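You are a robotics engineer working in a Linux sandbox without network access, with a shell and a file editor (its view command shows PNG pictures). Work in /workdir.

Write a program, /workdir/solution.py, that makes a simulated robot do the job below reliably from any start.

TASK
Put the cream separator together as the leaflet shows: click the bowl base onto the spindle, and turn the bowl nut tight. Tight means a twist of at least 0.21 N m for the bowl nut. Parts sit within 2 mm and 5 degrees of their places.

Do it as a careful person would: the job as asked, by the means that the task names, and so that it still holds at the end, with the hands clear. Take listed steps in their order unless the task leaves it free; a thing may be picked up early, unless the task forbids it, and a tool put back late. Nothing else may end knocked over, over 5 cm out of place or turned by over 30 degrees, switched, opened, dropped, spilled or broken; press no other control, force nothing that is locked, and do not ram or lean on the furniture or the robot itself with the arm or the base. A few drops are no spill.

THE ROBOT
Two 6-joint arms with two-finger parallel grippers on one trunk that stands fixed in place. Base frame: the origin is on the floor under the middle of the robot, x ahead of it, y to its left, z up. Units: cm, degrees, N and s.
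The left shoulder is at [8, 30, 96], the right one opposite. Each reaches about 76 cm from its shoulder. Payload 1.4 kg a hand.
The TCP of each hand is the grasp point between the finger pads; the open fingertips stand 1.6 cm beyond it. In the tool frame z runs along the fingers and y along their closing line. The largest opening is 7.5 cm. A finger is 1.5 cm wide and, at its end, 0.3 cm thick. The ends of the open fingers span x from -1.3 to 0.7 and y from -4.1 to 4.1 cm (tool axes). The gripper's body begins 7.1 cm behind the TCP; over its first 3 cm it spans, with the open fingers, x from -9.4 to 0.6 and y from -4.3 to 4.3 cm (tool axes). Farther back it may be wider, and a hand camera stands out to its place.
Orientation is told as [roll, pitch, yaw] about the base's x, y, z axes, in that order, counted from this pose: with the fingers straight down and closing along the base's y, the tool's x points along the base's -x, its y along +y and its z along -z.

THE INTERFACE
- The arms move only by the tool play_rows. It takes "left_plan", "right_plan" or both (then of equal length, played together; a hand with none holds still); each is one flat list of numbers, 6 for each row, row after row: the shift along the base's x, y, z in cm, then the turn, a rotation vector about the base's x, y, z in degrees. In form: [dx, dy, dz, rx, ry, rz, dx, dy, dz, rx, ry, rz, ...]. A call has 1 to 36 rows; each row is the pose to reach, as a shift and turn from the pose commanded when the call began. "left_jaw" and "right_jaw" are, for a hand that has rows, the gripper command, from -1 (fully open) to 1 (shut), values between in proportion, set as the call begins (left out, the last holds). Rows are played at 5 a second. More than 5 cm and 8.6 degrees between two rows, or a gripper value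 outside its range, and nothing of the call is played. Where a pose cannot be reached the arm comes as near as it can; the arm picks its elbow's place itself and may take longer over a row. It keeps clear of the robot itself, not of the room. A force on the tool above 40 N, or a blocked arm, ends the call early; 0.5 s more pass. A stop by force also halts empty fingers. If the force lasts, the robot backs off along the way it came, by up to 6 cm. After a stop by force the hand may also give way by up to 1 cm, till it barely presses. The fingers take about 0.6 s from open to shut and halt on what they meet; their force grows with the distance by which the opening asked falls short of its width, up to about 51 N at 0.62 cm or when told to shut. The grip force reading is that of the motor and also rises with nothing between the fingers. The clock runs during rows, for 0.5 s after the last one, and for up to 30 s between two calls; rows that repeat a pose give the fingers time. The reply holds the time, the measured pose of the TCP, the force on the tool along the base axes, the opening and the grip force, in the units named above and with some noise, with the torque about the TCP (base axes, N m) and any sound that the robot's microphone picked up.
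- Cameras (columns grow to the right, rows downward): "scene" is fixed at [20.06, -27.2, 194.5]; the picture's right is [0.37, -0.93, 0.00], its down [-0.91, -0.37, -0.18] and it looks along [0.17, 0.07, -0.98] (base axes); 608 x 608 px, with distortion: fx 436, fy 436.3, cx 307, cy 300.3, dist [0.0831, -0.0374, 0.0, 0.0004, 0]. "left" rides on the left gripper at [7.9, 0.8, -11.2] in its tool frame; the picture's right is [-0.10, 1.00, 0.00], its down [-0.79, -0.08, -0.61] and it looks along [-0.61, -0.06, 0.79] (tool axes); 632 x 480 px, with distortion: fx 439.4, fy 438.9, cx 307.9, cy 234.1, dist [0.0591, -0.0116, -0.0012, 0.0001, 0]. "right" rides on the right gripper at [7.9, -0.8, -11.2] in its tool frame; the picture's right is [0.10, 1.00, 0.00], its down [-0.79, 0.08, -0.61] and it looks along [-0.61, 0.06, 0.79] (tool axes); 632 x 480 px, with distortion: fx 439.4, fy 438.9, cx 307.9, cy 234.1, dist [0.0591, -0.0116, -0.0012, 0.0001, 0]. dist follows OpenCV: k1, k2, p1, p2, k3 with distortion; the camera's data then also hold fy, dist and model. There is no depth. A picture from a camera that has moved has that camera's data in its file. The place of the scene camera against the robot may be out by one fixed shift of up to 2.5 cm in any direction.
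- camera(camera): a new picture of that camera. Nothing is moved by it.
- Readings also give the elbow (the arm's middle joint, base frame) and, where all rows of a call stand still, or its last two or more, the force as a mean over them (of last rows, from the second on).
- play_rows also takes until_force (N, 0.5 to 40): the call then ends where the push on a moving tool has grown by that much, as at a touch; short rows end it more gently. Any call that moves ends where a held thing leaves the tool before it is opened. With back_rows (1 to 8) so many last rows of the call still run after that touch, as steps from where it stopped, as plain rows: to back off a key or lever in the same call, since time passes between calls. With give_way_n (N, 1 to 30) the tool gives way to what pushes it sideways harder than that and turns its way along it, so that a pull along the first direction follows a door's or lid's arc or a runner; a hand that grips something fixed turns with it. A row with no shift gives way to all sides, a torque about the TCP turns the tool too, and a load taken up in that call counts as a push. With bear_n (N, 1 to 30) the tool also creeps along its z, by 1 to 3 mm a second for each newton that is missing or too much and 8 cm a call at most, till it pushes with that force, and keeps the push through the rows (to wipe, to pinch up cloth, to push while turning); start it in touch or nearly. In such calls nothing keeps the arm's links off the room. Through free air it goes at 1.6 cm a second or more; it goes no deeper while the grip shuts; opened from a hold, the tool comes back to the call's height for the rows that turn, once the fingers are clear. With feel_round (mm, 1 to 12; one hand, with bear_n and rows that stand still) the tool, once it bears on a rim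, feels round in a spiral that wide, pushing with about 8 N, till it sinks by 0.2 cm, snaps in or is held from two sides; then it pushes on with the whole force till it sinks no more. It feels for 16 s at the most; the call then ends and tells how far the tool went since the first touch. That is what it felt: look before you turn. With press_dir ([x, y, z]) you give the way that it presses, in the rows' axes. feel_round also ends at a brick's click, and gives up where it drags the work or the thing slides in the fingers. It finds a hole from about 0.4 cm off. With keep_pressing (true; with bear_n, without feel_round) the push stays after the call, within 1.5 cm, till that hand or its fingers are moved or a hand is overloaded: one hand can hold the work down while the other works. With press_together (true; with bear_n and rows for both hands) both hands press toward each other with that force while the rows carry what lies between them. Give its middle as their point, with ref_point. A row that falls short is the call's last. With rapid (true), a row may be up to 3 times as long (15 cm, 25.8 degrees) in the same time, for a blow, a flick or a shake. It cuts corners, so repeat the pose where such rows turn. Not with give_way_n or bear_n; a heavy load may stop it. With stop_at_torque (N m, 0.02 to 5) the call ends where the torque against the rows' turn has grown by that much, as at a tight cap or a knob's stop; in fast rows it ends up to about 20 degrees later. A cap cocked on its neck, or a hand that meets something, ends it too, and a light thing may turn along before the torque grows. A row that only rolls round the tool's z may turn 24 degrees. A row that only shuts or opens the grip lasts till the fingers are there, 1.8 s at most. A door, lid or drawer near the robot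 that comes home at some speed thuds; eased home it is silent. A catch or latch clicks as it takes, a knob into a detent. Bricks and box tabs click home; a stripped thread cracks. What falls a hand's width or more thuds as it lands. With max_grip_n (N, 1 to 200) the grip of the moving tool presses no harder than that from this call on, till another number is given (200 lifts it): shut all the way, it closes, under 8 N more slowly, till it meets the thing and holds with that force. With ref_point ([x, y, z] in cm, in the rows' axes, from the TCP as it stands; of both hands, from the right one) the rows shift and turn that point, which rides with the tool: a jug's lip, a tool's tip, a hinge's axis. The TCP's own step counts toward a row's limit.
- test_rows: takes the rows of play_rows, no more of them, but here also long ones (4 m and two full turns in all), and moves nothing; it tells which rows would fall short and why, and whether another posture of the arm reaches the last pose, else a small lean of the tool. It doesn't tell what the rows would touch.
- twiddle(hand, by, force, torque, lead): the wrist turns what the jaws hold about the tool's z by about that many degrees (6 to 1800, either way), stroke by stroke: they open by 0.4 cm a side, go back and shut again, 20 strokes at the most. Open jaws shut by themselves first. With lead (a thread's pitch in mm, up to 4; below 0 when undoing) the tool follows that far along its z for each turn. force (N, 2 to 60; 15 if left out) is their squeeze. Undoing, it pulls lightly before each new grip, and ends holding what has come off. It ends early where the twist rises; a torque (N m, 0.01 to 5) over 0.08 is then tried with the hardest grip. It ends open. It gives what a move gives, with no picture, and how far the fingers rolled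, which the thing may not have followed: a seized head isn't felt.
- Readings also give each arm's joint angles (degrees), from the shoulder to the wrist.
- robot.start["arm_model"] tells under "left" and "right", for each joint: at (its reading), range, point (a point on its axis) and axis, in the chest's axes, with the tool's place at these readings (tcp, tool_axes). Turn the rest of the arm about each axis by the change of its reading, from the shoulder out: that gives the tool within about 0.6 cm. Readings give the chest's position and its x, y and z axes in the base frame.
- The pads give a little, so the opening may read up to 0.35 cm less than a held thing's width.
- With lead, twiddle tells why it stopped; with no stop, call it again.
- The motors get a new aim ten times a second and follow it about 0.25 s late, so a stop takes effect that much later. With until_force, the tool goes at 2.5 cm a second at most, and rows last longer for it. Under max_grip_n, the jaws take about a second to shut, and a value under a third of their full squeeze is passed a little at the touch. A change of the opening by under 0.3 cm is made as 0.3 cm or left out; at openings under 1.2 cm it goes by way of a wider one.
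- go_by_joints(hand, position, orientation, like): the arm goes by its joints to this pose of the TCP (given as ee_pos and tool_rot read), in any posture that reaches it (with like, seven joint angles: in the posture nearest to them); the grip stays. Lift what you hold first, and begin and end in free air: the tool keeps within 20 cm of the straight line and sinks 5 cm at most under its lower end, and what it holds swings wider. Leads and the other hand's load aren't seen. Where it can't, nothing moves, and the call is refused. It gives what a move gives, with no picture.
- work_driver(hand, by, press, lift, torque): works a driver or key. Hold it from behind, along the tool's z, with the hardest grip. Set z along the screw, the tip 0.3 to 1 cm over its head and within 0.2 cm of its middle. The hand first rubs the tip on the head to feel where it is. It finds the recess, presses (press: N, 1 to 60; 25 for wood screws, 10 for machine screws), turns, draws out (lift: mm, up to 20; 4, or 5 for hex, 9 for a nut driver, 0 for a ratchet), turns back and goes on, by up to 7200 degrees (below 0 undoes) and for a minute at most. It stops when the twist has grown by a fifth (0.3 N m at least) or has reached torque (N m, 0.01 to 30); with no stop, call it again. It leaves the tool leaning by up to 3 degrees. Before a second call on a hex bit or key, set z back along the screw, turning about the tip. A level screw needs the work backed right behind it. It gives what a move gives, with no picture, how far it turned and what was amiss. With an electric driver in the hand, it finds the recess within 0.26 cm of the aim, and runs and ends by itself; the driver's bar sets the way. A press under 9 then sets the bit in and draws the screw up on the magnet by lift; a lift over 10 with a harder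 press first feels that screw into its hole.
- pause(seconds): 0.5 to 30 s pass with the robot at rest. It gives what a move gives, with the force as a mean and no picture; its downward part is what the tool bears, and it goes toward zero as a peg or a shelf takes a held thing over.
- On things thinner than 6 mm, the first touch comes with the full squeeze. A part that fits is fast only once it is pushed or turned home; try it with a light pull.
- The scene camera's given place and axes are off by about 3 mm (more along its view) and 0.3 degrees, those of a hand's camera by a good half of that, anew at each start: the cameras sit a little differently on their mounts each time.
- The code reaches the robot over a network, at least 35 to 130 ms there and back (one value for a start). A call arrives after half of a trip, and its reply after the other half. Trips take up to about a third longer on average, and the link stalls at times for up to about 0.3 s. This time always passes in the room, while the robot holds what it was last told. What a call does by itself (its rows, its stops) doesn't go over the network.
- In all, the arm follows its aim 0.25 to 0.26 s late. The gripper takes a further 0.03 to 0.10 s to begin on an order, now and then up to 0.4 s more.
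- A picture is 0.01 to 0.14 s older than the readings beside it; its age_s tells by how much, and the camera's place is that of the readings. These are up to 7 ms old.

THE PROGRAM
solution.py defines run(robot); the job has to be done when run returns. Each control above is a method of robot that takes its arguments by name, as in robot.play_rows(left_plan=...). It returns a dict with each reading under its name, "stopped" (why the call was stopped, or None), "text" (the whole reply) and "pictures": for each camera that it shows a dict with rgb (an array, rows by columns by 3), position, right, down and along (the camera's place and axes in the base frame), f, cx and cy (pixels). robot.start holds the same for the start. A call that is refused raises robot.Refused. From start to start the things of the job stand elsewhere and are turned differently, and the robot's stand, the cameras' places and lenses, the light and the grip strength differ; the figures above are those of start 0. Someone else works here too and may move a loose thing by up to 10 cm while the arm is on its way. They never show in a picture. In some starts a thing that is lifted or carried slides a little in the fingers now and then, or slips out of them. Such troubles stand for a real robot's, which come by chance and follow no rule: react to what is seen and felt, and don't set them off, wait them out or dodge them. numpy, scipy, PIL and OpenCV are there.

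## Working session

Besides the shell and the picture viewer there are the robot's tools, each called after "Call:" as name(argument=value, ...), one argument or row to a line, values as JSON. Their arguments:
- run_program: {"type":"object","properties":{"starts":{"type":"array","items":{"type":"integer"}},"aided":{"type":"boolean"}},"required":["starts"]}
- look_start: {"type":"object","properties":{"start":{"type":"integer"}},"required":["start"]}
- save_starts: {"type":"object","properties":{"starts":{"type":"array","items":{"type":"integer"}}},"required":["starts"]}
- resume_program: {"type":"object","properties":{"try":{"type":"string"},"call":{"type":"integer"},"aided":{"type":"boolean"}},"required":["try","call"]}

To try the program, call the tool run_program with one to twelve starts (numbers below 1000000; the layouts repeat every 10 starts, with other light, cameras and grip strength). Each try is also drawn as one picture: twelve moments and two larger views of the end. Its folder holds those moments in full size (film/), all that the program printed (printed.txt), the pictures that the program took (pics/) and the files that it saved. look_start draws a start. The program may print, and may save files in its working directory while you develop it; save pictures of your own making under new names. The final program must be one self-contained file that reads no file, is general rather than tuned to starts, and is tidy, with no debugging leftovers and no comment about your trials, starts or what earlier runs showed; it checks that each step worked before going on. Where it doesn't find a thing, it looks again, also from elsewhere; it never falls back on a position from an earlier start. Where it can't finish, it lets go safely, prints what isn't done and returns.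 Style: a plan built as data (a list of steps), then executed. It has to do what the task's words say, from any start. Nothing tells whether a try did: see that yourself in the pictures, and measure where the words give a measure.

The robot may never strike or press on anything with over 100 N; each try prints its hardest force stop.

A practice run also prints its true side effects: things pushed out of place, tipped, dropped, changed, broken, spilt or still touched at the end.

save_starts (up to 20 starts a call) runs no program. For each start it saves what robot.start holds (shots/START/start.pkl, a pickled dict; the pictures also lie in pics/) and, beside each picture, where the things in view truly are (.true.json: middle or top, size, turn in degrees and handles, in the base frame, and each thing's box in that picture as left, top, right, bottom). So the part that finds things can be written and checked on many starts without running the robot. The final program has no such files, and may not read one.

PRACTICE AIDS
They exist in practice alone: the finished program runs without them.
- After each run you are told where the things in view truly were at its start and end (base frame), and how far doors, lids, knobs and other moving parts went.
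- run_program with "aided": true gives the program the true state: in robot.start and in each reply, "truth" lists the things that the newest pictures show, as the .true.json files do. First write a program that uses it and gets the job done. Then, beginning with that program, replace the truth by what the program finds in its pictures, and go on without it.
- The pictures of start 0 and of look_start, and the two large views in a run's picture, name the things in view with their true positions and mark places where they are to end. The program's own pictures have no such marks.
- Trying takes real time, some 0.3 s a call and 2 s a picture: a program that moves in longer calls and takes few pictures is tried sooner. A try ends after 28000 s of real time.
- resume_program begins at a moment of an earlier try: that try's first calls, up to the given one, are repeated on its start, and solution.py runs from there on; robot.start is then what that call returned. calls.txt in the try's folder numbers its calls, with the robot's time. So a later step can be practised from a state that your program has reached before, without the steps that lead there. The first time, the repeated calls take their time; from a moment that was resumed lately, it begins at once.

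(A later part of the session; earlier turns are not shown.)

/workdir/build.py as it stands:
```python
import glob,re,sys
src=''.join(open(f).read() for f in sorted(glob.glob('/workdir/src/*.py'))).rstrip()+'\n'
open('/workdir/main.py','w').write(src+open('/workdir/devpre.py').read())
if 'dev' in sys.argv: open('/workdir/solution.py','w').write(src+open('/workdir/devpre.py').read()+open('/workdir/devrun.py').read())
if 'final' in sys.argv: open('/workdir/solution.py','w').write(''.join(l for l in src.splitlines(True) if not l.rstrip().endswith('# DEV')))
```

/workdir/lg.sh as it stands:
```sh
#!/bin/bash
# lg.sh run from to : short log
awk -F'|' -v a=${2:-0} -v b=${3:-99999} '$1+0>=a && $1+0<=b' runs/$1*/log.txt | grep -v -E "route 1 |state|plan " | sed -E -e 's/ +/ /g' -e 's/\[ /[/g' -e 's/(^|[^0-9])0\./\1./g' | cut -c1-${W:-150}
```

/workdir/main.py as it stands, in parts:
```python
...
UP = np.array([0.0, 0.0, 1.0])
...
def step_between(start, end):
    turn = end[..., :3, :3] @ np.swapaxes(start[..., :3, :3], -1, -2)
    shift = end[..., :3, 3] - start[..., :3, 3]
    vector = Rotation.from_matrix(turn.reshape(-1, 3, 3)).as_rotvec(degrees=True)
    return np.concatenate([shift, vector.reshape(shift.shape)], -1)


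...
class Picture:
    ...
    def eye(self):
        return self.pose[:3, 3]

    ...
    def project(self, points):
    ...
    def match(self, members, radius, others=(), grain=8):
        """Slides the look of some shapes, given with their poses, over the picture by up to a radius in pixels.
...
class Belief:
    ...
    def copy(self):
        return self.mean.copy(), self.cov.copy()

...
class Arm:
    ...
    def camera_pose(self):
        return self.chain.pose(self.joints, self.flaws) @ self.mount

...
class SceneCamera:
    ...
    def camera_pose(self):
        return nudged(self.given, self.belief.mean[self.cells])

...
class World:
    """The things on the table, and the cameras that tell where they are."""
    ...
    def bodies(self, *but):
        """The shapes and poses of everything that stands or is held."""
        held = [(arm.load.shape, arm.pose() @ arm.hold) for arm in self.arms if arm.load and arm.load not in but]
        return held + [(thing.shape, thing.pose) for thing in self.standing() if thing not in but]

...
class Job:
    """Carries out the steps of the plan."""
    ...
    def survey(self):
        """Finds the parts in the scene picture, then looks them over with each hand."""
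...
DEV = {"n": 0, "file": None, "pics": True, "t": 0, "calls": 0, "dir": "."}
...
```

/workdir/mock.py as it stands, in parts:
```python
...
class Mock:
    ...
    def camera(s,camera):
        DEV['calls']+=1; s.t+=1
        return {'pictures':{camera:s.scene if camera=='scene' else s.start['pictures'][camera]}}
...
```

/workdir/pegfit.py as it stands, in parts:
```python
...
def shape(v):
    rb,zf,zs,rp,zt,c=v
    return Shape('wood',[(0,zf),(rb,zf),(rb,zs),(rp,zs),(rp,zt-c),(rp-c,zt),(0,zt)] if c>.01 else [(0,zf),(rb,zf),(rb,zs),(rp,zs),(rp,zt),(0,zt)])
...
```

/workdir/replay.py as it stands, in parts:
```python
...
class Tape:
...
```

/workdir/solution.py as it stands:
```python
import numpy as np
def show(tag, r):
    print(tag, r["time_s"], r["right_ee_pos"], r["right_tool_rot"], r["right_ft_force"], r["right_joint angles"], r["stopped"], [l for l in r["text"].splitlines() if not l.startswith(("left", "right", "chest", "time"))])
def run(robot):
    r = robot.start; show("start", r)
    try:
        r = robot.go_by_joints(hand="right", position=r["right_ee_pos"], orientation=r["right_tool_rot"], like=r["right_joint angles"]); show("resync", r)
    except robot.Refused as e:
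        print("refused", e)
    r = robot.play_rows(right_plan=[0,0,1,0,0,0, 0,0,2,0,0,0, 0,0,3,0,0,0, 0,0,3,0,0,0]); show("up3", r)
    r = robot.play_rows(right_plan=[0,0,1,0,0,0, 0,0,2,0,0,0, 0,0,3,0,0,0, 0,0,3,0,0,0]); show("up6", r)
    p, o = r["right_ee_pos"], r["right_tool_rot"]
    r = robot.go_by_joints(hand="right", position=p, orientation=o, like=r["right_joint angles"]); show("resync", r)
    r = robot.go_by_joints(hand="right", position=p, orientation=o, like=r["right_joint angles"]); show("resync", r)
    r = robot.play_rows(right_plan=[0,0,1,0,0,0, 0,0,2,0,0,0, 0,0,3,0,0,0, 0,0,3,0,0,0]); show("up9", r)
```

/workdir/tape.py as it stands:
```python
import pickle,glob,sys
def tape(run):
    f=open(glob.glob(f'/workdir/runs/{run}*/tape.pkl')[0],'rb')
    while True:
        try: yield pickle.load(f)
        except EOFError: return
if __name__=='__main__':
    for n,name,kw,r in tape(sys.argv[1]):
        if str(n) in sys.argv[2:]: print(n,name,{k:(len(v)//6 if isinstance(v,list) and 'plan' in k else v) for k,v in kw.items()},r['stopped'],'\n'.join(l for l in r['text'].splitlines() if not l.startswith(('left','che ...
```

```bash
cd /workdir && W=220 ./lg.sh 035_start114 0 40 | head -120; cat replay.py
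```

```text
5|p1 again .25 .25
5|p1 picture not matched top23 tank0 disc29 peg92 disc0 peg0 disc60 peg79 disc40 peg76 disc45 peg76 disc0 peg0 disc34 peg87 skim10 unit10
5|p1 spot top disc [49.83 .11 76.1 ] [50.18 -2.87 76.1 ] .59
5|p1 spot milk tank [63.1 28.12 74. ] [63.86 26.12 74. ] .53
5|p1 spot cone disc [49.52 24.47 76.1 ] [41.85 22.82 76.1 ] .93
5|p1 spot cone disc [41.73 .06 76.1 ] [50.12 5.64 76.1 ] .7
5|p1 spot cone disc [41.6 8.14 76.1 ] [50.1 14.23 76.1 ] .73
5|p1 nudged cone disc [.44 -1.56 . -. . . ] 0 .96
5|p1 spot cone disc [41.52 16.31 76.1 ] [51.17 22.35 74. ] .75
5|p1 spot skim spout [63.15 3.95 74. ] False 0
5|p2 look left jump [. . . . . .] top59 tank0 disc0 peg0 disc92 peg0 disc70 peg0 disc0 peg0 disc73 peg0 disc95 peg0 disc74 peg0 skim0 unit0
7|p3 look left jump [-.21 -1.44 -.18 1.65 .35 2.4 ] top86 crea76 tank36 disc54 disc66 skim70 unit67
9|p3 nudged cone disc [.23 -.11 . . . . ] .42 .71
9|p3 spot cone disc [42.12 20.86 76.1 ] [41.71 22.48 76.1 ] .94
9|p4 look left jump [.09 -.11 -.11 -.16 -.37 -.34] dist82 top88 tank48 base45 disc69 disc32 peg41 disc54 peg37 disc71 peg52 disc47 peg55 disc94 peg11 peg49 skim65 unit69
11|p5 look left jump [.12 .04 -. .33 -.23 .05] dist71 top92 guar93 seal75 stan86 crea70 base58 floa80 skim68 cham66 unit69
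13|p6 look left jump [.08 -.03 .01 -.04 -.16 .01] dist74 guar91 base75 disc68 disc58 peg41 disc62 peg59 disc54 peg51 peg57 skim73 unit70
16|p7 look right jump [-.65 -1.55 -.11 .48 2.38 .26] top66 disc53 disc61 disc75 peg34 disc77 disc72 peg52 disc61 peg52 peg53 skim44 unit48
18|p7 nudged cone disc [-.13 .05 -. -. . -. ] .51 .76
18|p8 look right jump [.28 -.29 .22 -.13 .4 .87] top87 tank69 disc76 peg69 peg51 disc75 disc75 disc57 peg46 disc36 peg40 skim60 unit70
20|p8 nudged cream spout [.17 -.08 . . -. . ] .43 .58
20|p9 look right jump [.27 -.04 .01 .07 -.25 .01] dist70 top82 guar94 seal85 stan96 crea57 base75 disc61 peg54 disc61 skim53 cham73 unit80
22|p10 look right jump [.09 -.08 .06 -.01 -.07 -.05] guar100 crea74 floa82 stop83 hold93 cham64 unit57
24|p11 look right jump [.02 -.11 -.06 .01 .08 -.01] nut90 guar97 seal88 stan90 crea81 floa74 hold90 cham73 hood78
24|p11 milk distributor [39.39 -20.23 74.02] -.0 True
24|p11 top disc [50.07 -1.93 76.08] -.01 True
24|p11 peg [50.07 -1.93 73.99] -.01 False
24|p11 bowl nut [46.12 -62.24 74. ] .0 True
24|p11 bowl guard [53.24 -28.58 74. ] .01 True
24|p11 bowl seal [42.09 -40.29 76.01] .3 True
24|p11 seal stand [42.06 -40.28 74. ] -9.4 True
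24|p11 cream spout [72.46 -33.18 73.99] -90.44 True
24|p11 milk tank [63.7 26.25 74. ] .0 True
24|p11 bowl base [40.95 -29.57 73.99] -.0 True
24|p11 milk float [54.88 -53.54 74. ] .0 True
24|p11 cone disc [49.98 14.46 76.09] .0 True
24|p11 peg [50.09 14.43 74. ] -.0 True
24|p11 cone disc [41.9 22.94 76.1 ] -.0 True
24|p11 peg [49.96 22.64 74. ] -.0 True
24|p11 cone disc [50.02 6.25 76.1 ] .0 True
24|p11 peg [41.91 -1.84 73.99] -.0 True
24|p11 cone disc [50.04 6.25 76.1 ] .0 True
24|p11 peg [50.2 6.2 74. ] .0 True
24|p11 cone disc [50.1 14.43 76.1 ] -.0 True
24|p11 peg [41.92 6.25 74. ] -.0 True
24|p11 cone disc [41.83 22.7 76.1 ] .0 True
24|p11 peg [41.84 22.7 74. ] .0 True
24|p11 cone disc [51.16 22.49 74. ] .0 True
24|p11 peg [41.9 14.37 74.01] -.0 True
24|p11 tank stopper [67.31 -56.82 74.67] -.0 True
24|p11 holder [67.3 -56.82 74. ] -.0 True
24|p11 skim spout [63.52 1.82 74. ] 73.99 True
24|p11 float chamber [53.13 -43.12 74.01] -.0 True
24|p11 bowl hood [39.78 -50.51 74. ] .0 True
24|p11 drive unit [57.76 -14.22 73.99] -.07 True
24|p11 drive yaw .0 .0
24|p11 LEG bowl base right 30 0 swing -.7 3.05 to [57.76 -14.22 82.24] elbow 130.33 57.71
27|p11 settle [-.05 -.09 -.13] err [.21 -.3 .15 -.23 .2 .23] bias [. . . . . .]
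28|p12 look right jump [.03 .02 .02 -.02 . .12] dist68 guar85 seal98 crea70 base89 hold87 skim74 cham74 unit73
28|p12 aim 0 .04
29|p12 trim [-.05 .04 -.14] err [.1 -.33 .16 -.18 .18 .2 ]
31|p12 shut [-.05 . -.22] 1.5 50.7
33|p13 look right jump [-.03 -.01 -.07 .01 .06 -.08] dist63 guar94 seal88 stan80 crea81 hold80 skim58 cham69 unit59
33|p13 load .7 moved [-.03 -. -.09 -.08 -.48 .05] tilt 1.09 opening 1.5
33|p13 route 3 .0
35|p13 settle [-.55 -.23 -.8 ] err [.02 -1. .51 -1. -.11 -.06] bias [. . . . . .]
36|p13 settle [-.22 -.08 -.32] err [.02 -.05 -.51 .07 .05 .02] bias [.01 -.8 .41 -.8 -.09 -.05]
37|p14 look right jump [-.08 .03 -.06 -.06 .09 .06] tank61 skim61 unit61
37|p14 load .73 moved [-.05 -. .04 .08 -.49 -.04] tilt .09 opening 1.5
37|p14 aim 0 .25
38|p14 settle [-.18 -.13 -.29] err [.2 -.22 -.11 -.22 .4 .17] bias [.01 -.8 .41 -.8 -.09 -.05]
39|p14 settle [-.12 -.06 -.2 ] err [-.09 -.3 .21 -.36 -.24 .1 ] bias [.18 -.97 .31 -.97 .24 .09]
40|p14 settle [-.06 -.02 -.06] err [-.06 .28 -.67 .43 -.22 -.21] bias [.12 -1.15 .44 -1.19 .09 .15]
# replays a dev run's recorded replies through the present code (perception only)
import sys,os,json,glob,pickle,main
from main import *
from tape import tape
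class Done(Exception): pass
class Refused(Exception): pass
def start_of(run):
    d=glob.glob(f'/workdir/runs/{run}*')[0]; s=int(d.split('start')[-1])
    return pickle.load(open(f'/workdir/shots/{s}/start.pkl','rb'))
class Tape:
    Refused=Refused
    def __init__(s,run,last=10**9): s.t=tape(run); s.start=start_of(run); s.last=last
    def __getattr__(s,name):
        def call(**k):
            n,nm,kw,r=next(s.t); DEV['calls']=n
            if n>s.last or nm!=name: raise Done((n,nm,name))
            return r
        return call
```

```bash
cd /workdir && cat src/c_picture.py
```

```text
# ---------------------------------------------------------------- pictures

# Each colour as log(red / green), log(blue / green) and log(brightness / the table's), then their spreads.
COLOURS = {
    "table": (-.17, -.035, -.1, .05, .05, .45),
    "steel": (.01, -.01, .3, .07, .07, .6),
    "white": (.01, -.03, .8, .05, .05, .3),
    "black": (.02, -.02, -.7, .10, .10, .3),
    "red": (.85, -.13, -.1, .26, .10, .5),
    "brass": (.25, -.85, -.1, .15, .32, .6),
    "wood": (.23, -.27, .3, .07, .08, .4),
    "blue": (-.35, .4, 0, .17, .12, .5),
}
WAYS = 8
SURE = 0.3


def slopes_of(rgb, blur):
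    soft = 8 * np.sqrt(cv2.GaussianBlur(rgb.astype(np.float32), (0, 0), blur) + 6)
    return [cv2.Sobel(soft, cv2.CV_32F, dx, 1 - dx, scale=1 / 8) for dx in (1, 0)]


class Picture:
    """A picture with its lens, its camera's pose and the pixels that the robot does not cover."""

    def __init__(self, shot):
        self.rgb = shot["rgb"]
        self.size = np.array(self.rgb.shape[1::-1])
        self.focal = np.array([shot["f"], shot.get("fy", shot["f"])])
        self.centre = np.array([shot["cx"], shot["cy"]])
        self.lens = np.array(shot.get("dist", np.zeros(5)), float)
        self.pose = frame(squared_up([shot["right"], shot["down"], shot["along"]]), shot["position"])
        self.free = np.ones(self.rgb.shape[:2], np.uint8)
        self.slopes = slopes_of(self.rgb, 0.7)
        self.layers = {}

    @property
    def eye(self):
        return self.pose[:3, 3]

    def depth(self, points):
        return (points - self.eye) @ self.pose[:3, 2]

    def scale(self, point):
        """Pixels to the centimetre at a point."""
        return self.focal[0] / max(length(point - self.eye), 5)

    def project(self, points):
        local = within(self.pose, points)
        x, y = (np.clip(local[..., i] / np.maximum(local[..., 2], 1e-3), -1.4, 1.4) for i in (0, 1))
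        k1, k2, p1, p2, k3 = self.lens
        r = x * x + y * y
        grow = 1 + np.minimum(r, 1.5) * k1 + np.minimum(r, 1.5) ** 2 * (k2 + np.minimum(r, 1.5) * k3)
        return self.centre + self.focal * np.stack([x * grow + 2 * p1 * x * y + p2 * (r + 2 * x * x),
                                                    y * grow + p1 * (r + 2 * y * y) + 2 * p2 * x * y], -1)

    def at_height(self, pixels, height):
        """The points of a level plane that the pixels show."""
        matrix = np.array([[self.focal[0], 0, self.centre[0]], [0, self.focal[1], self.centre[1]], [0, 0, 1]])
        flat = cv2.undistortPoints(np.array(pixels, float).reshape(-1, 1, 2), matrix, self.lens).reshape(-1, 2)
        rays = np.c_[flat, np.ones(len(flat))] @ self.pose[:3, :3].T
        return self.eye + rays * ((height - self.eye[2]) / np.minimum(rays[:, 2:], -1e-3))

    def cover(self, points, margin):
        """Marks what lies behind the hull of the points as unseen."""
        hull = cv2.convexHull(np.round(self.project(points)).astype(np.int32))
        cv2.fillConvexPoly(self.free, hull, 0)
        cv2.polylines(self.free, [hull], True, 0, 2 * margin)

    def shows(self, pixels):
        cell = np.round(pixels).astype(int)
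        kept = np.clip(cell, 3, self.size - 4)
        return (cell == kept).all(-1) & (self.free[kept[..., 1], kept[..., 0]] > 0)

    def across(self, points, tangents):
        """Where edge points show, and the directions across the edges there."""
        pixels = self.project(points)
        along = self.project(points + 0.01 * tangents) - pixels
        return pixels, along[:, ::-1] * [1, -1] / (length(along)[:, None] + 1e-12)

    def nearest_edges(self, pixels, normals, reach):
        """How far along each normal a clear edge lies, and how clear it is."""
        steps = np.arange(-reach - 0.5, reach + 0.6, 0.5)
        line = pixels[:, None] + steps[:, None] * normals[:, None]
        total = 0
        for aside in (-1.5, 0, 1.5):
            spots = (line + aside * (normals[:, ::-1] * [-1, 1])[:, None]).astype(np.float32)
            for slope, share in zip(self.slopes, normals.T):
                total = total + cv2.remap(slope, spots, None, cv2.INTER_LINEAR) * share[:, None, None]
        strength = np.sqrt((total ** 2).mean(2)) / 3 * self.shows(line)
        before, here, after = strength[:, :-2], strength[:, 1:-1], strength[:, 2:]
        merit = (here >= before) & (here > after) & (before > 0) & (after > 0)
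        merit = merit * np.minimum(here, 6 + 0.15 * here) * np.exp(-(steps[1:-1] / reach) ** 2)
        best = np.arange(len(pixels)), merit.argmax(1)
        bend = np.minimum(before[best] - 2 * here[best] + after[best], -1e-6)
        fine = np.clip(0.25 * (before[best] - after[best]) / bend, -0.3, 0.3)
        return steps[1:-1][best[1]] + fine, here[best] * (merit[best] > 0)

    def outline(self, shape, pose, others):
        """The points of a shape's outline, in its own frame, that this picture should show."""
        local = shape.outline(within(pose, self.eye), 4 / self.scale(pose[:3, 3]))
        points, _, out = np.moveaxis(placed(local, pose), 1, 0)
        seen = self.shows(self.project(points)) & (self.depth(points) > 4)
        seen[seen] = in_sight((points + 0.04 * out)[seen], self.eye, others)
        return local[seen]

    def pull(self, outline, reach, pivot):
        """Matches outline points to the picture's edges.

        Returns the normal equations for a shift and turn of the points about the pivot, and the
        share of them that lie on an edge.
        """
        points, slack = outline[:, 0], max(1.0, self.scale(outline[:, 0].mean(0)) / 22)
        reach *= slack
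        pixels, normals = self.across(points, outline[:, 1])
        miss, strength = self.nearest_edges(pixels, normals, reach)
        rates = np.stack([((self.project(points + 0.01 * e) - pixels) * normals).sum(1) * 100 for e in np.eye(3)], 1)
        rates = np.c_[rates, np.radians(np.cross(points - pivot, rates))]
        weight = np.clip((strength - 0.8) / 3, 0, 1) / (1 + (miss / (0.3 * reach)) ** 2) ** 2
        weight *= 0.4 / (1 + weight.sum() / 60) / slack ** 2
        on_edge = (np.abs(miss) < slack) & (strength > 1.2)
        return rates.T @ (rates * weight[:, None]), rates.T @ (weight * miss), on_edge.mean()

    def measure(self, shape, guess, others, pivot, spread, floor=-math.inf):
        """Fits a shape's pose above a floor, from a guess with a covariance of shift and turn about the pivot.

        Returns the pose and the share of its outline that lies on edges; what the fit hides counts as missed.
        """
        expected = 0.9 * len(self.outline(shape, guess, others))
        joint = frame(np.eye(3), pivot)
        hung, firmness = np.linalg.inv(joint) @ guess, np.linalg.inv(spread)
        middle = shape.middle(guess)
        shifts, scores = self.match([(shape, guess)], 3 * math.sqrt(spread.diagonal()[:3].max()) * self.scale(middle), others)
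        slid = self.pose[:3, :2] @ shifts[scores.argmax()] * self.depth(middle) / self.focal[0]
        fits = []
        for shift, reaches in ((np.zeros(3), (5, 4, 3, 2, 2)), (slid, (9, 7, 5, 4, 3, 2, 2))):
            moved, share = nudged(joint, np.append(shift, np.zeros(3))), 0
            for reach in reaches:
                outline = placed(self.outline(shape, moved @ hung, others), moved @ hung)
                if len(outline) < 12:
                    share = 0
                    break
                info, draw, share = self.pull(outline, reach, moved[:3, 3])
                moved = nudged(moved, np.linalg.solve(info + firmness, draw - firmness @ step_between(joint, moved)))
            pose = moved @ hung
            fits.append((pose, share * min(1, len(outline) / max(expected, 1)) * (pose[2, 3] > floor)))
        return max(fits, key=lambda fit: fit[1])

    def best_fit(self, shape, guesses, enough, *terms):
        """Measures a shape from the first guess and, unless that share is enough, from the others too."""
        fits = [self.measure(shape, guesses[0], *terms)]
        if fits[0][1] < enough:
            fits += [self.measure(shape, guess, *terms) for guess in guesses[1:]]
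        return max(fits, key=lambda fit: fit[1] + 0.04 * (fit is fits[0]))

    def tones(self, rgb):
        """Log colour ratios and brightness, balanced by the table's green."""
        def logs(values):
            r, g, b = np.moveaxis(np.log(values.astype(np.float32) + 4), -1, 0)
            return np.stack([r - g, b - g, np.maximum(r, g) / 2 + g / 2], -1)

        sample = cv2.blur(self.rgb, (5, 5))[::4, ::4][self.free[::4, ::4] > 0]
        sample = logs(sample[sample[:, 1] > 25])
        sample = sample[sample[:, 1] < 0.12]
        green = sample[sample[:, 0] < np.percentile(sample[:, 0], 8) + 0.06]
        return logs(rgb) - (np.median(green, 0) - [*COLOURS["table"][:2], 0]).astype(np.float32)

    def layer(self, shrink):
        """Maps of a shrunken picture: edge evidence by direction, the odds of each colour, what is seen."""
        if shrink not in self.layers:
            def small(image):
                how = cv2.INTER_AREA if shrink >= 1 else cv2.INTER_CUBIC
                return np.maximum(cv2.resize(image, None, fx=1 / shrink, fy=1 / shrink, interpolation=how), 0)

            rgb = small(self.rgb.astype(np.float32))
            maps = self.layers[shrink] = np.ones((WAYS + len(COLOURS) + 1, *rgb.shape[:2]), np.float32)
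            edges, odds = maps[:WAYS], maps[WAYS:-1]
            gx, gy = slopes_of(rgb, 0.6)
            for edge, angle in zip(edges, np.arange(WAYS) * math.pi / WAYS):
                edge[:] = np.tanh(np.sqrt(np.square(gx * math.cos(angle) + gy * math.sin(angle)).mean(2)) / 4)
            for edge, crosswise in zip(edges, edges[WAYS // 2:]):
                edge[:] = cv2.GaussianBlur(edge - crosswise, (0, 0), 0.5)
                crosswise[:] = -edge
            tones = self.tones(cv2.GaussianBlur(rgb, (0, 0), 0.6))
            for odd, colour in zip(odds, np.float32(list(COLOURS.values()))):
                odd[:] = np.exp(-0.5 * np.square((tones - colour[:3]) / colour[3:]).sum(-1))
            odds /= odds.sum(0) / 2 + 0.01
            np.minimum(odds, 1, out=odds)
            maps *= small(self.free.astype(np.float32)) > 0.9
        return self.layers[shrink]

    def match(self, members, radius, others=(), grain=8):
        """Slides the look of some shapes, given with their poses, over the picture by up to a radius in pixels.

        Returns the shifts and a score of up to 1 for each.
        """
        place = members[0][1][:3, 3]
        shrink = self.shrink_at(place, grain)
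        maps = self.layer(shrink)
        span = math.ceil(radius / shrink)
        shifts = np.stack(np.meshgrid(*[np.arange(-span, span + 1)] * 2), -1).reshape(-1, 2)

        def share(pixels, planes):
            cells = np.round((pixels + 0.5) / shrink - 0.5).astype(int)
            total, seen = np.zeros((2, 2 * span + 1, 2 * span + 1), np.float32)
            for (x, y), plane in zip(cells - span, planes):
                x0, y0 = max(x, 0), max(y, 0)
                x1, y1 = min(x + 2 * span + 1, maps.shape[2]), min(y + 2 * span + 1, maps.shape[1])
                if x0 < x1 and y0 < y1:
                    total[y0 - y:y1 - y, x0 - x:x1 - x] += maps[plane, y0:y1, x0:x1]
                    seen[y0 - y:y1 - y, x0 - x:x1 - x] += maps[-1, y0:y1, x0:x1]
            return (total / np.maximum(seen, 0.5 * len(cells) + 8)).ravel()

        edges, skin, planes, about = look_of(members, others, self.eye, 2.5 * shrink / self.scale(place))
        edge = share(self.project(edges[:, 0]), self.ways(edges))
        own = plane_of(members[0][0].colour)
        colour = share(self.project(skin), planes) - 0.5 * share(self.project(about), [own] * len(about))
        return shifts * shrink, np.sqrt(np.maximum(edge, 0) * np.maximum(colour, 0))

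    def glance(self, points, planes, shrink):
        """The values of a layer's maps where the points show."""
        maps = self.layer(shrink)
        cells = np.round((self.project(points) + 0.5) / shrink - 0.5).astype(int)
        kept = np.clip(cells, 0, np.array(maps.shape[:0:-1]) - 1)
        return maps[planes, kept[..., 1], kept[..., 0]] * (cells == kept).all(-1)

    def tint(self, shape, pose, others):
        """The share of a shape's skin that shows its colour."""
        _, skin, planes, _ = look_of([(shape, pose)], others, self.eye, 1)
        return self.glance(skin, planes, 1).sum() / max(self.shows(self.project(skin)).sum(), 1)

    def shrink_at(self, place, grain=8):
        """The layer that has about so many pixels to the centimetre at a place."""
        return 2.0 ** round(math.log2(max(self.scale(place) / grain, 0.5)))

    def ways(self, outline):
        """The maps that hold the edges of an outline."""
        normals = self.across(outline[:, 0], outline[:, 1])[1]
        return np.round(np.arctan2(normals[:, 1], normals[:, 0]) / math.pi * WAYS).astype(int) % WAYS


def plane_of(colour):
    return WAYS + list(COLOURS).index(colour)


def placed(outline, pose):
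    outline = outline @ pose[:3, :3].T
    outline[:, 0] += pose[:3, 3]
    return outline


def in_sight(points, eye, bodies):
    """Which points none of the bodies, each a shape and its pose, hides from the eye."""
    seen = np.ones(len(points), bool)
    for shape, pose in bodies:
        seen[seen] = ~shape.hides(within(pose, points[seen]), within(pose, eye))
    return seen


def look_of(members, others, eye, gap):
    """The outline of a group of shapes, points on its skin with their colours' maps, and points beside it."""
    def unhidden(points):
        return in_sight(points, eye, [*members, *others])

    edges, skin, planes = [], [], []
    for shape, pose in members:
        outline = placed(shape.outline(within(pose, eye), gap, blocks=False), pose)
        edges.append(outline[unhidden(outline[:, 0] + 0.04 * outline[:, 2])])
        points, normals = np.moveaxis(shape.surface(max(shape.radius / 8, 0.3)) @ pose[:3, :3].T, 1, 0)
        points = points + pose[:3, 3] + 0.04 * normals
        facing = (normals * (eye - points)).sum(1) / length(eye - points)
        points = points[(facing > np.arange(len(points)) * 0.618 % 1) & unhidden(points)]
        skin.append(points)
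        planes += [plane_of(shape.colour)] * len(points)
    shape, pose = members[0]
    angles = np.linspace(0, 2 * math.pi, 24, False)
    hole = shape.corners[:, 0].min() - 0.7
    rings = [(shape.radius + 0.8, 0), (shape.radius + 0.8, shape.height / 2)] + [(hole, 0)] * int(hole > 1)
    about = carry(pose, np.concatenate([turned(ring, angles) for ring in rings]))
    return np.concatenate(edges), np.concatenate(skin), planes, about[unhidden(about)]


def group_at(kind, place):
    """The shapes seen where a part waits: itself and its stand, if that is round."""
    members = [(SHAPES[kind], upright(place))]
    stand, height = STANDS.get(kind, (None, 0))
    if stand and SHAPES[stand].radius and abs(place[2] - TABLE - height) < 0.5:
        members.append((SHAPES[stand], upright(place - UP * height)))
    return members


def search(picture, kind, height, low, high):
    """Where a kind of part may stand between two corners of a level: (score, place), best first."""
    shape = SHAPES[kind]
    tile = min(length(np.append((np.array(low) + high) / 2, height) - picture.eye) / 8, 12)
    lift = UP * shape.height / 2
    corners = tile / 2 * np.array([[1, 1, 0], [1, -1, 0], [-1, 1, 0], [-1, -1, 0]])
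    probes = np.array([[x, y, 0] for x, y in itertools.product(np.arange(-1, 1.01, 0.04), repeat=2)])
    found = []
    for x, y in itertools.product(*(np.arange(a + tile / 2, b + tile / 2, tile) for a, b in zip(low, high))):
        place = np.array([x, y, height])
        about = place + lift + probes * (tile / 2 + shape.radius)
        tint = picture.glance(about, plane_of(shape.colour), picture.shrink_at(place))
        if picture.depth(place) < 8 or tint.mean() * (tile + 2 * shape.radius) ** 2 < 0.35 * shape.radius ** 2:
            continue
        pixel = picture.project(place + lift)
        radius = min(np.abs(picture.project(place + lift + corners) - pixel).max(), 100)
        shifts, scores = picture.match(group_at(kind, place), radius)
        places = picture.at_height(pixel + shifts, height + lift[2]) - lift
        scores = scores * (np.abs(places - place).max(1) < 0.55 * tile)
        while scores.max() > 0.25:
            best = scores.argmax()
            found.append((float(scores[best]), places[best]))
            scores = scores * (length(places - places[best]) > 2.5)
    return distinct(found)


def novelties(before, after, shape):
    """Where something of a shape's colour has come onto the table between two pictures: (score, place), best first."""
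    change = cv2.GaussianBlur(np.sqrt(after.rgb + np.float32(6)) - np.sqrt(before.rgb + np.float32(6)), (0, 0), 0.8)
    own, table, wood = (after.layer(1)[plane_of(colour)] for colour in (shape.colour, "table", "wood"))
    novel = np.clip(length(change - np.median(change, (0, 1))) - 0.5, 0, 1) * after.free
    novel *= np.maximum(own, 0.3 * (1 - np.maximum(table, wood)))
    novel = cv2.GaussianBlur(novel, (0, 0), 0.6 * max(shape.radius, 1.5) * after.scale(UP * TABLE))
    rows, columns = np.nonzero((novel == cv2.dilate(novel, np.ones((15, 15)))) & (novel > 0.08))
    places = after.at_height(np.c_[columns, rows], TABLE + 2) - 2 * UP if len(rows) else []
    return distinct(zip(novel[rows, columns], places))


def attitudes(pictures, shape, place):
    """The poses near a place, and not below it, at which a shape turned any way matches all pictures: best first."""
    steps = np.arange(-4.5, 4.6, 0.3)
    shifts = np.array(list(itertools.product(steps, steps, np.arange(-1.5, 3, 0.3))))
    grain, hull, found = min(16 / math.hypot(shape.radius, shape.height / 2), 8), shape.hull(), []
    for i, level in enumerate(np.linspace(1, -1, 200)[:100 if shape.ring else None]):
        axes = spin(UP * 137.5 * i) @ spin([0, math.degrees(math.acos(level)), 0])
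        pose = frame(axes, place + [*-axes[:2, 2] * shape.height / 2, 1.3 - (hull @ axes[2]).min()])
        middle, total = shape.middle(pose), 0
        for picture in pictures:
            moves, scores = picture.match([(shape, pose)], 6 * picture.scale(middle), grain=grain)
            side = math.isqrt(len(scores))
            cells = (picture.project(middle + shifts) - picture.project(middle) - moves[0]) / (moves[1, 0] - moves[0, 0])
            total += cv2.remap(scores.reshape(side, side), np.float32(cells[None]), None, cv2.INTER_LINEAR)[0]
        found.append((total.max(), frame(axes, pose[:3, 3] + shifts[total.argmax()])))
    return [pose for _, pose in sorted(found, key=lambda hit: -hit[0])]


def measure_jointly(pictures, shape, pose, others):
    """Fits a shape's pose to several pictures. Returns it with the share of its outline that lies on edges."""
    firmness = np.diag(1 / np.square([.5, .5, .5, 8, 8, 8]))
    for reach in (12, 9, 7, 5, 4, 3, 2, 2):
        outlines = [(picture, placed(picture.outline(shape, pose, others), pose)) for picture in pictures]
        pulls = [picture.pull(outline, reach, shape.middle(pose)) for picture, outline in outlines if len(outline) > 30]
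        if len(pulls) < 2:
            return pose, 0
        info, draw, share = (np.mean(terms, 0) for terms in zip(*pulls))
        pose = swayed(pose, shape.middle(pose), np.linalg.solve(info + firmness / len(pulls), draw))
    return pose, share


def distinct(hits):
    """The hits that have no better one close by, best first."""
    kept = []
    for hit in sorted(hits, key=lambda hit: -hit[0]):
        if all(length(hit[1] - other[1]) > 2.5 for other in kept):
            kept.append(hit)
    return kept


def open_hits(radius, hits, taken):
    """The good hits for a part of some radius at places that no other part, given by its kind and place, takes up."""
    return [hit for hit in hits if hit[0] > SURE and all(
        length((hit[1] - place)[:2]) > 0.8 * (radius + SHAPES[kind].radius) for kind, place in taken)]


def share_out(wanted, hits):
    """Gives each wanted kind its best place, the clearest cases first: a list of kinds and places."""
    wanted, given = list(wanted), []

    def lead(kind):
        scores = [score for score, _ in open_hits(SHAPES[kind].radius, hits[kind], given)] + [SURE] * 9
        return scores[0] - scores[wanted.count(kind)]

    while wanted:
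        kind = max(wanted, key=lead)
        wanted.remove(kind)
        given += [(kind, place) for _, place in open_hits(SHAPES[kind].radius, hits[kind], given)[:1]]
    return given


def facing(picture, shape, start, span=180):
    """The turn about its axis, within a span to either side of a pose, at which a shape's blocks best fit the picture."""
    def fit(turn):
        pose, total = start @ upright(0 * UP, turn), 0
        eye = within(pose, picture.eye)
        for block in shape.blocks:
            top = np.array([[x, y, block.z[1] + 0.05] for x in np.linspace(*block.x, 9)[1:-1]
                            for y in np.linspace(*block.y, 7)[1:-1]])
            top = carry(pose, top[~shape.hides(top, eye)])
            total += picture.glance(top, plane_of(block.colour), shrink).sum() / (len(top) + 3)
        edges = placed(shape.outline(eye, 0.4, section=False), pose)
        return total + picture.glance(edges[:, 0], picture.ways(edges), shrink).sum() / (len(edges) + 3)

    shrink = picture.shrink_at(start[:3, 3])
    return max(np.arange(-span, span, 2.0), key=fit) if shape.blocks else 0


def sharpness(picture, block, place, yaws, others):
    """How closely a picture's edges run along the top edges of a block, for each of its yaws."""
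    corners, soft = block.corners(block.z[1]), np.sqrt(picture.rgb.astype(np.float32) + 6)
    total = np.zeros(len(yaws))
    for start, end in zip(corners, np.roll(corners, 1, 0)):
        across = np.outer(np.linspace(-0.9, 0.9, 45), np.cross(UP, end - start) / length(end - start))
        strip = start + np.linspace(0.1, 0.9, 40)[:, None, None] * (end - start) + across
        probes = carry(upright(place, yaws.mean()), strip[:, ::11].reshape(-1, 3)) + 0.05 * UP
        seen = (picture.shows(picture.project(probes)) & in_sight(probes, picture.eye, others)).reshape(40, -1).all(1)
        for i, yaw in enumerate(yaws if seen.sum() > 11 else ()):
            pixels = picture.project(carry(upright(place, yaw), strip[seen].reshape(-1, 3))).astype(np.float32)
            profile = cv2.remap(soft, pixels.reshape(-1, 45, 2), None, cv2.INTER_LINEAR).sum(0)
            total[i] += np.square(np.diff(profile, axis=0)).sum()
    return total
```

View /workdir/runs/035_start114/dev/002.jpg

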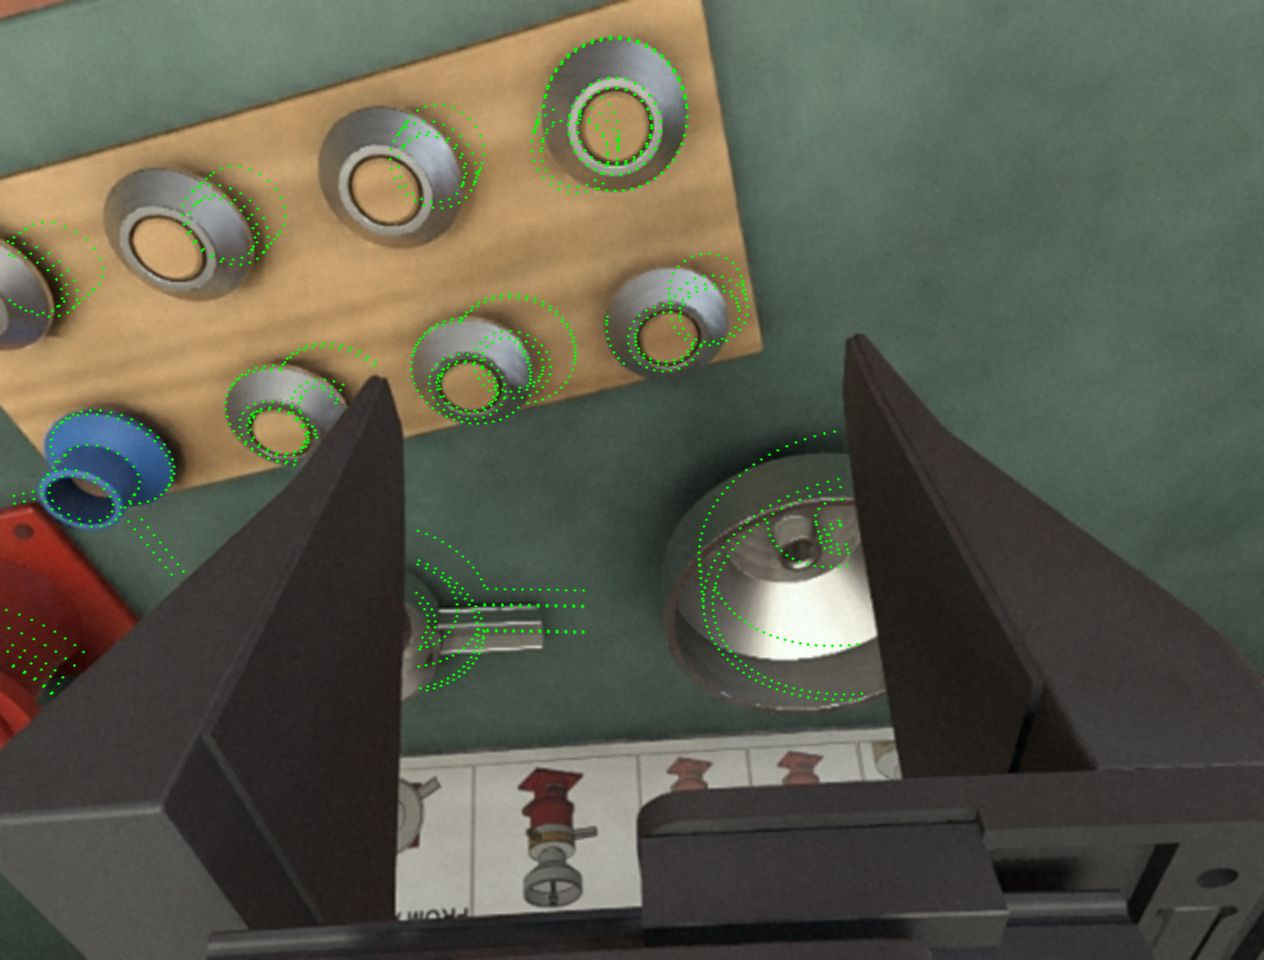

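```bash
cd /workdir && cat > t_lineup.py <<'E'
from replay import *
np.set_printoptions(precision=2,suppress=True,linewidth=200)
DEV.update(dir='v/r',file=None,calls=0); os.makedirs('v/r',exist_ok=True)
main.dev_picture=lambda *a:None; main.dev_state=lambda *a,**k:None
_l=World.line_up
def line_up(self,picture,camera,things):
    belief, camera_rates = self.belief, camera.camera_rates()
    for thing in things:
        middle = thing.place + UP * thing.shape.height / 2
        slopes = (picture.project(middle + 0.01 * np.eye(3)) - picture.project(middle)).T * 100
        rates = slopes @ self.rates(camera, camera_rates, thing, middle)[:3]
        doubt = math.sqrt(np.trace(rates @ belief.cov @ rates.T))
        if thing.shape.radius:
            shifts, scores = picture.match([(thing.shape, thing.pose)], min(2.5 * doubt + 4, 110), self.bodies(thing))
            print(DEV['calls'],thing.kind,thing.place,'doubt %.1f'%doubt,'score %.2f'%scores.max(),shifts[scores.argmax()])
    m=belief.mean.copy(); p=camera.camera_pose()
    _l(self,picture,camera,things); print('  moved',step_between(p,camera.camera_pose()))
World.line_up=line_up
try:
    job=Job(Tape(sys.argv[1],int(sys.argv[2]))); job.survey()
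except Done as e: print(e)
E
python3 build.py && OMP_NUM_THREADS=1 python3 t_lineup.py 035_start114 6
```

```text
5 milk tank [63.1  28.12 74.  ] doubt 43.8 score 0.46 [-19.   9.]
5 skim spout [63.15  3.95 74.  ] doubt 42.3 score 0.23 [-42. -92.]
5 cone disc [41.4  24.38 76.1 ] doubt 48.9 score 0.67 [-20.  14.]
5 cone disc [41.52 16.31 76.1 ] doubt 47.2 score 0.65 [ 92. -22.]
5 cone disc [49.52 24.47 76.1 ] doubt 43.8 score 0.62 [-20.  12.]
5 cone disc [49.59 16.36 76.1 ] doubt 42.7 score 0.63 [ 78. -14.]
5 cone disc [41.6   8.14 76.1 ] doubt 48.5 score 0.65 [ 82. -20.]
5 top disc [49.83  0.11 76.1 ] doubt 46.9 score 0.70 [-29.  11.]
5 cone disc [41.73  0.06 76.1 ] doubt 52.0 score 0.61 [ 69. -20.]
5 drive unit [ 57.48 -11.99  74.  ] doubt 51.3 score 0.22 [  7. -46.]
  moved [ 0.16 -3.5  -1.2  -3.32  0.32 -1.17]
5 milk tank [63.1  28.12 74.  ] doubt 44.0 score 0.46 [-19.   9.]
5 skim spout [63.15  3.95 74.  ] doubt 42.5 score 0.23 [-42. -92.]
5 cone disc [41.4  24.38 76.1 ] doubt 49.2 score 0.67 [-20.  14.]
5 cone disc [41.52 16.31 76.1 ] doubt 47.5 score 0.65 [ 92. -22.]
5 cone disc [49.52 24.47 76.1 ] doubt 44.0 score 0.62 [-20.  12.]
5 cone disc [49.59 16.36 76.1 ] doubt 42.9 score 0.63 [ 78. -14.]
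5 cone disc [41.6   8.14 76.1 ] doubt 48.8 score 0.65 [ 82. -20.]
5 top disc [49.83  0.11 76.1 ] doubt 47.1 score 0.70 [-29.  11.]
5 cone disc [41.73  0.06 76.1 ] doubt 52.3 score 0.61 [ 69. -20.]
5 drive unit [ 57.48 -11.99  74.  ] doubt 51.6 score 0.22 [  7. -46.]
  moved [ 0.16 -3.55 -1.21 -3.28  0.31 -1.14]
(7, 'camera', 'camera')
```

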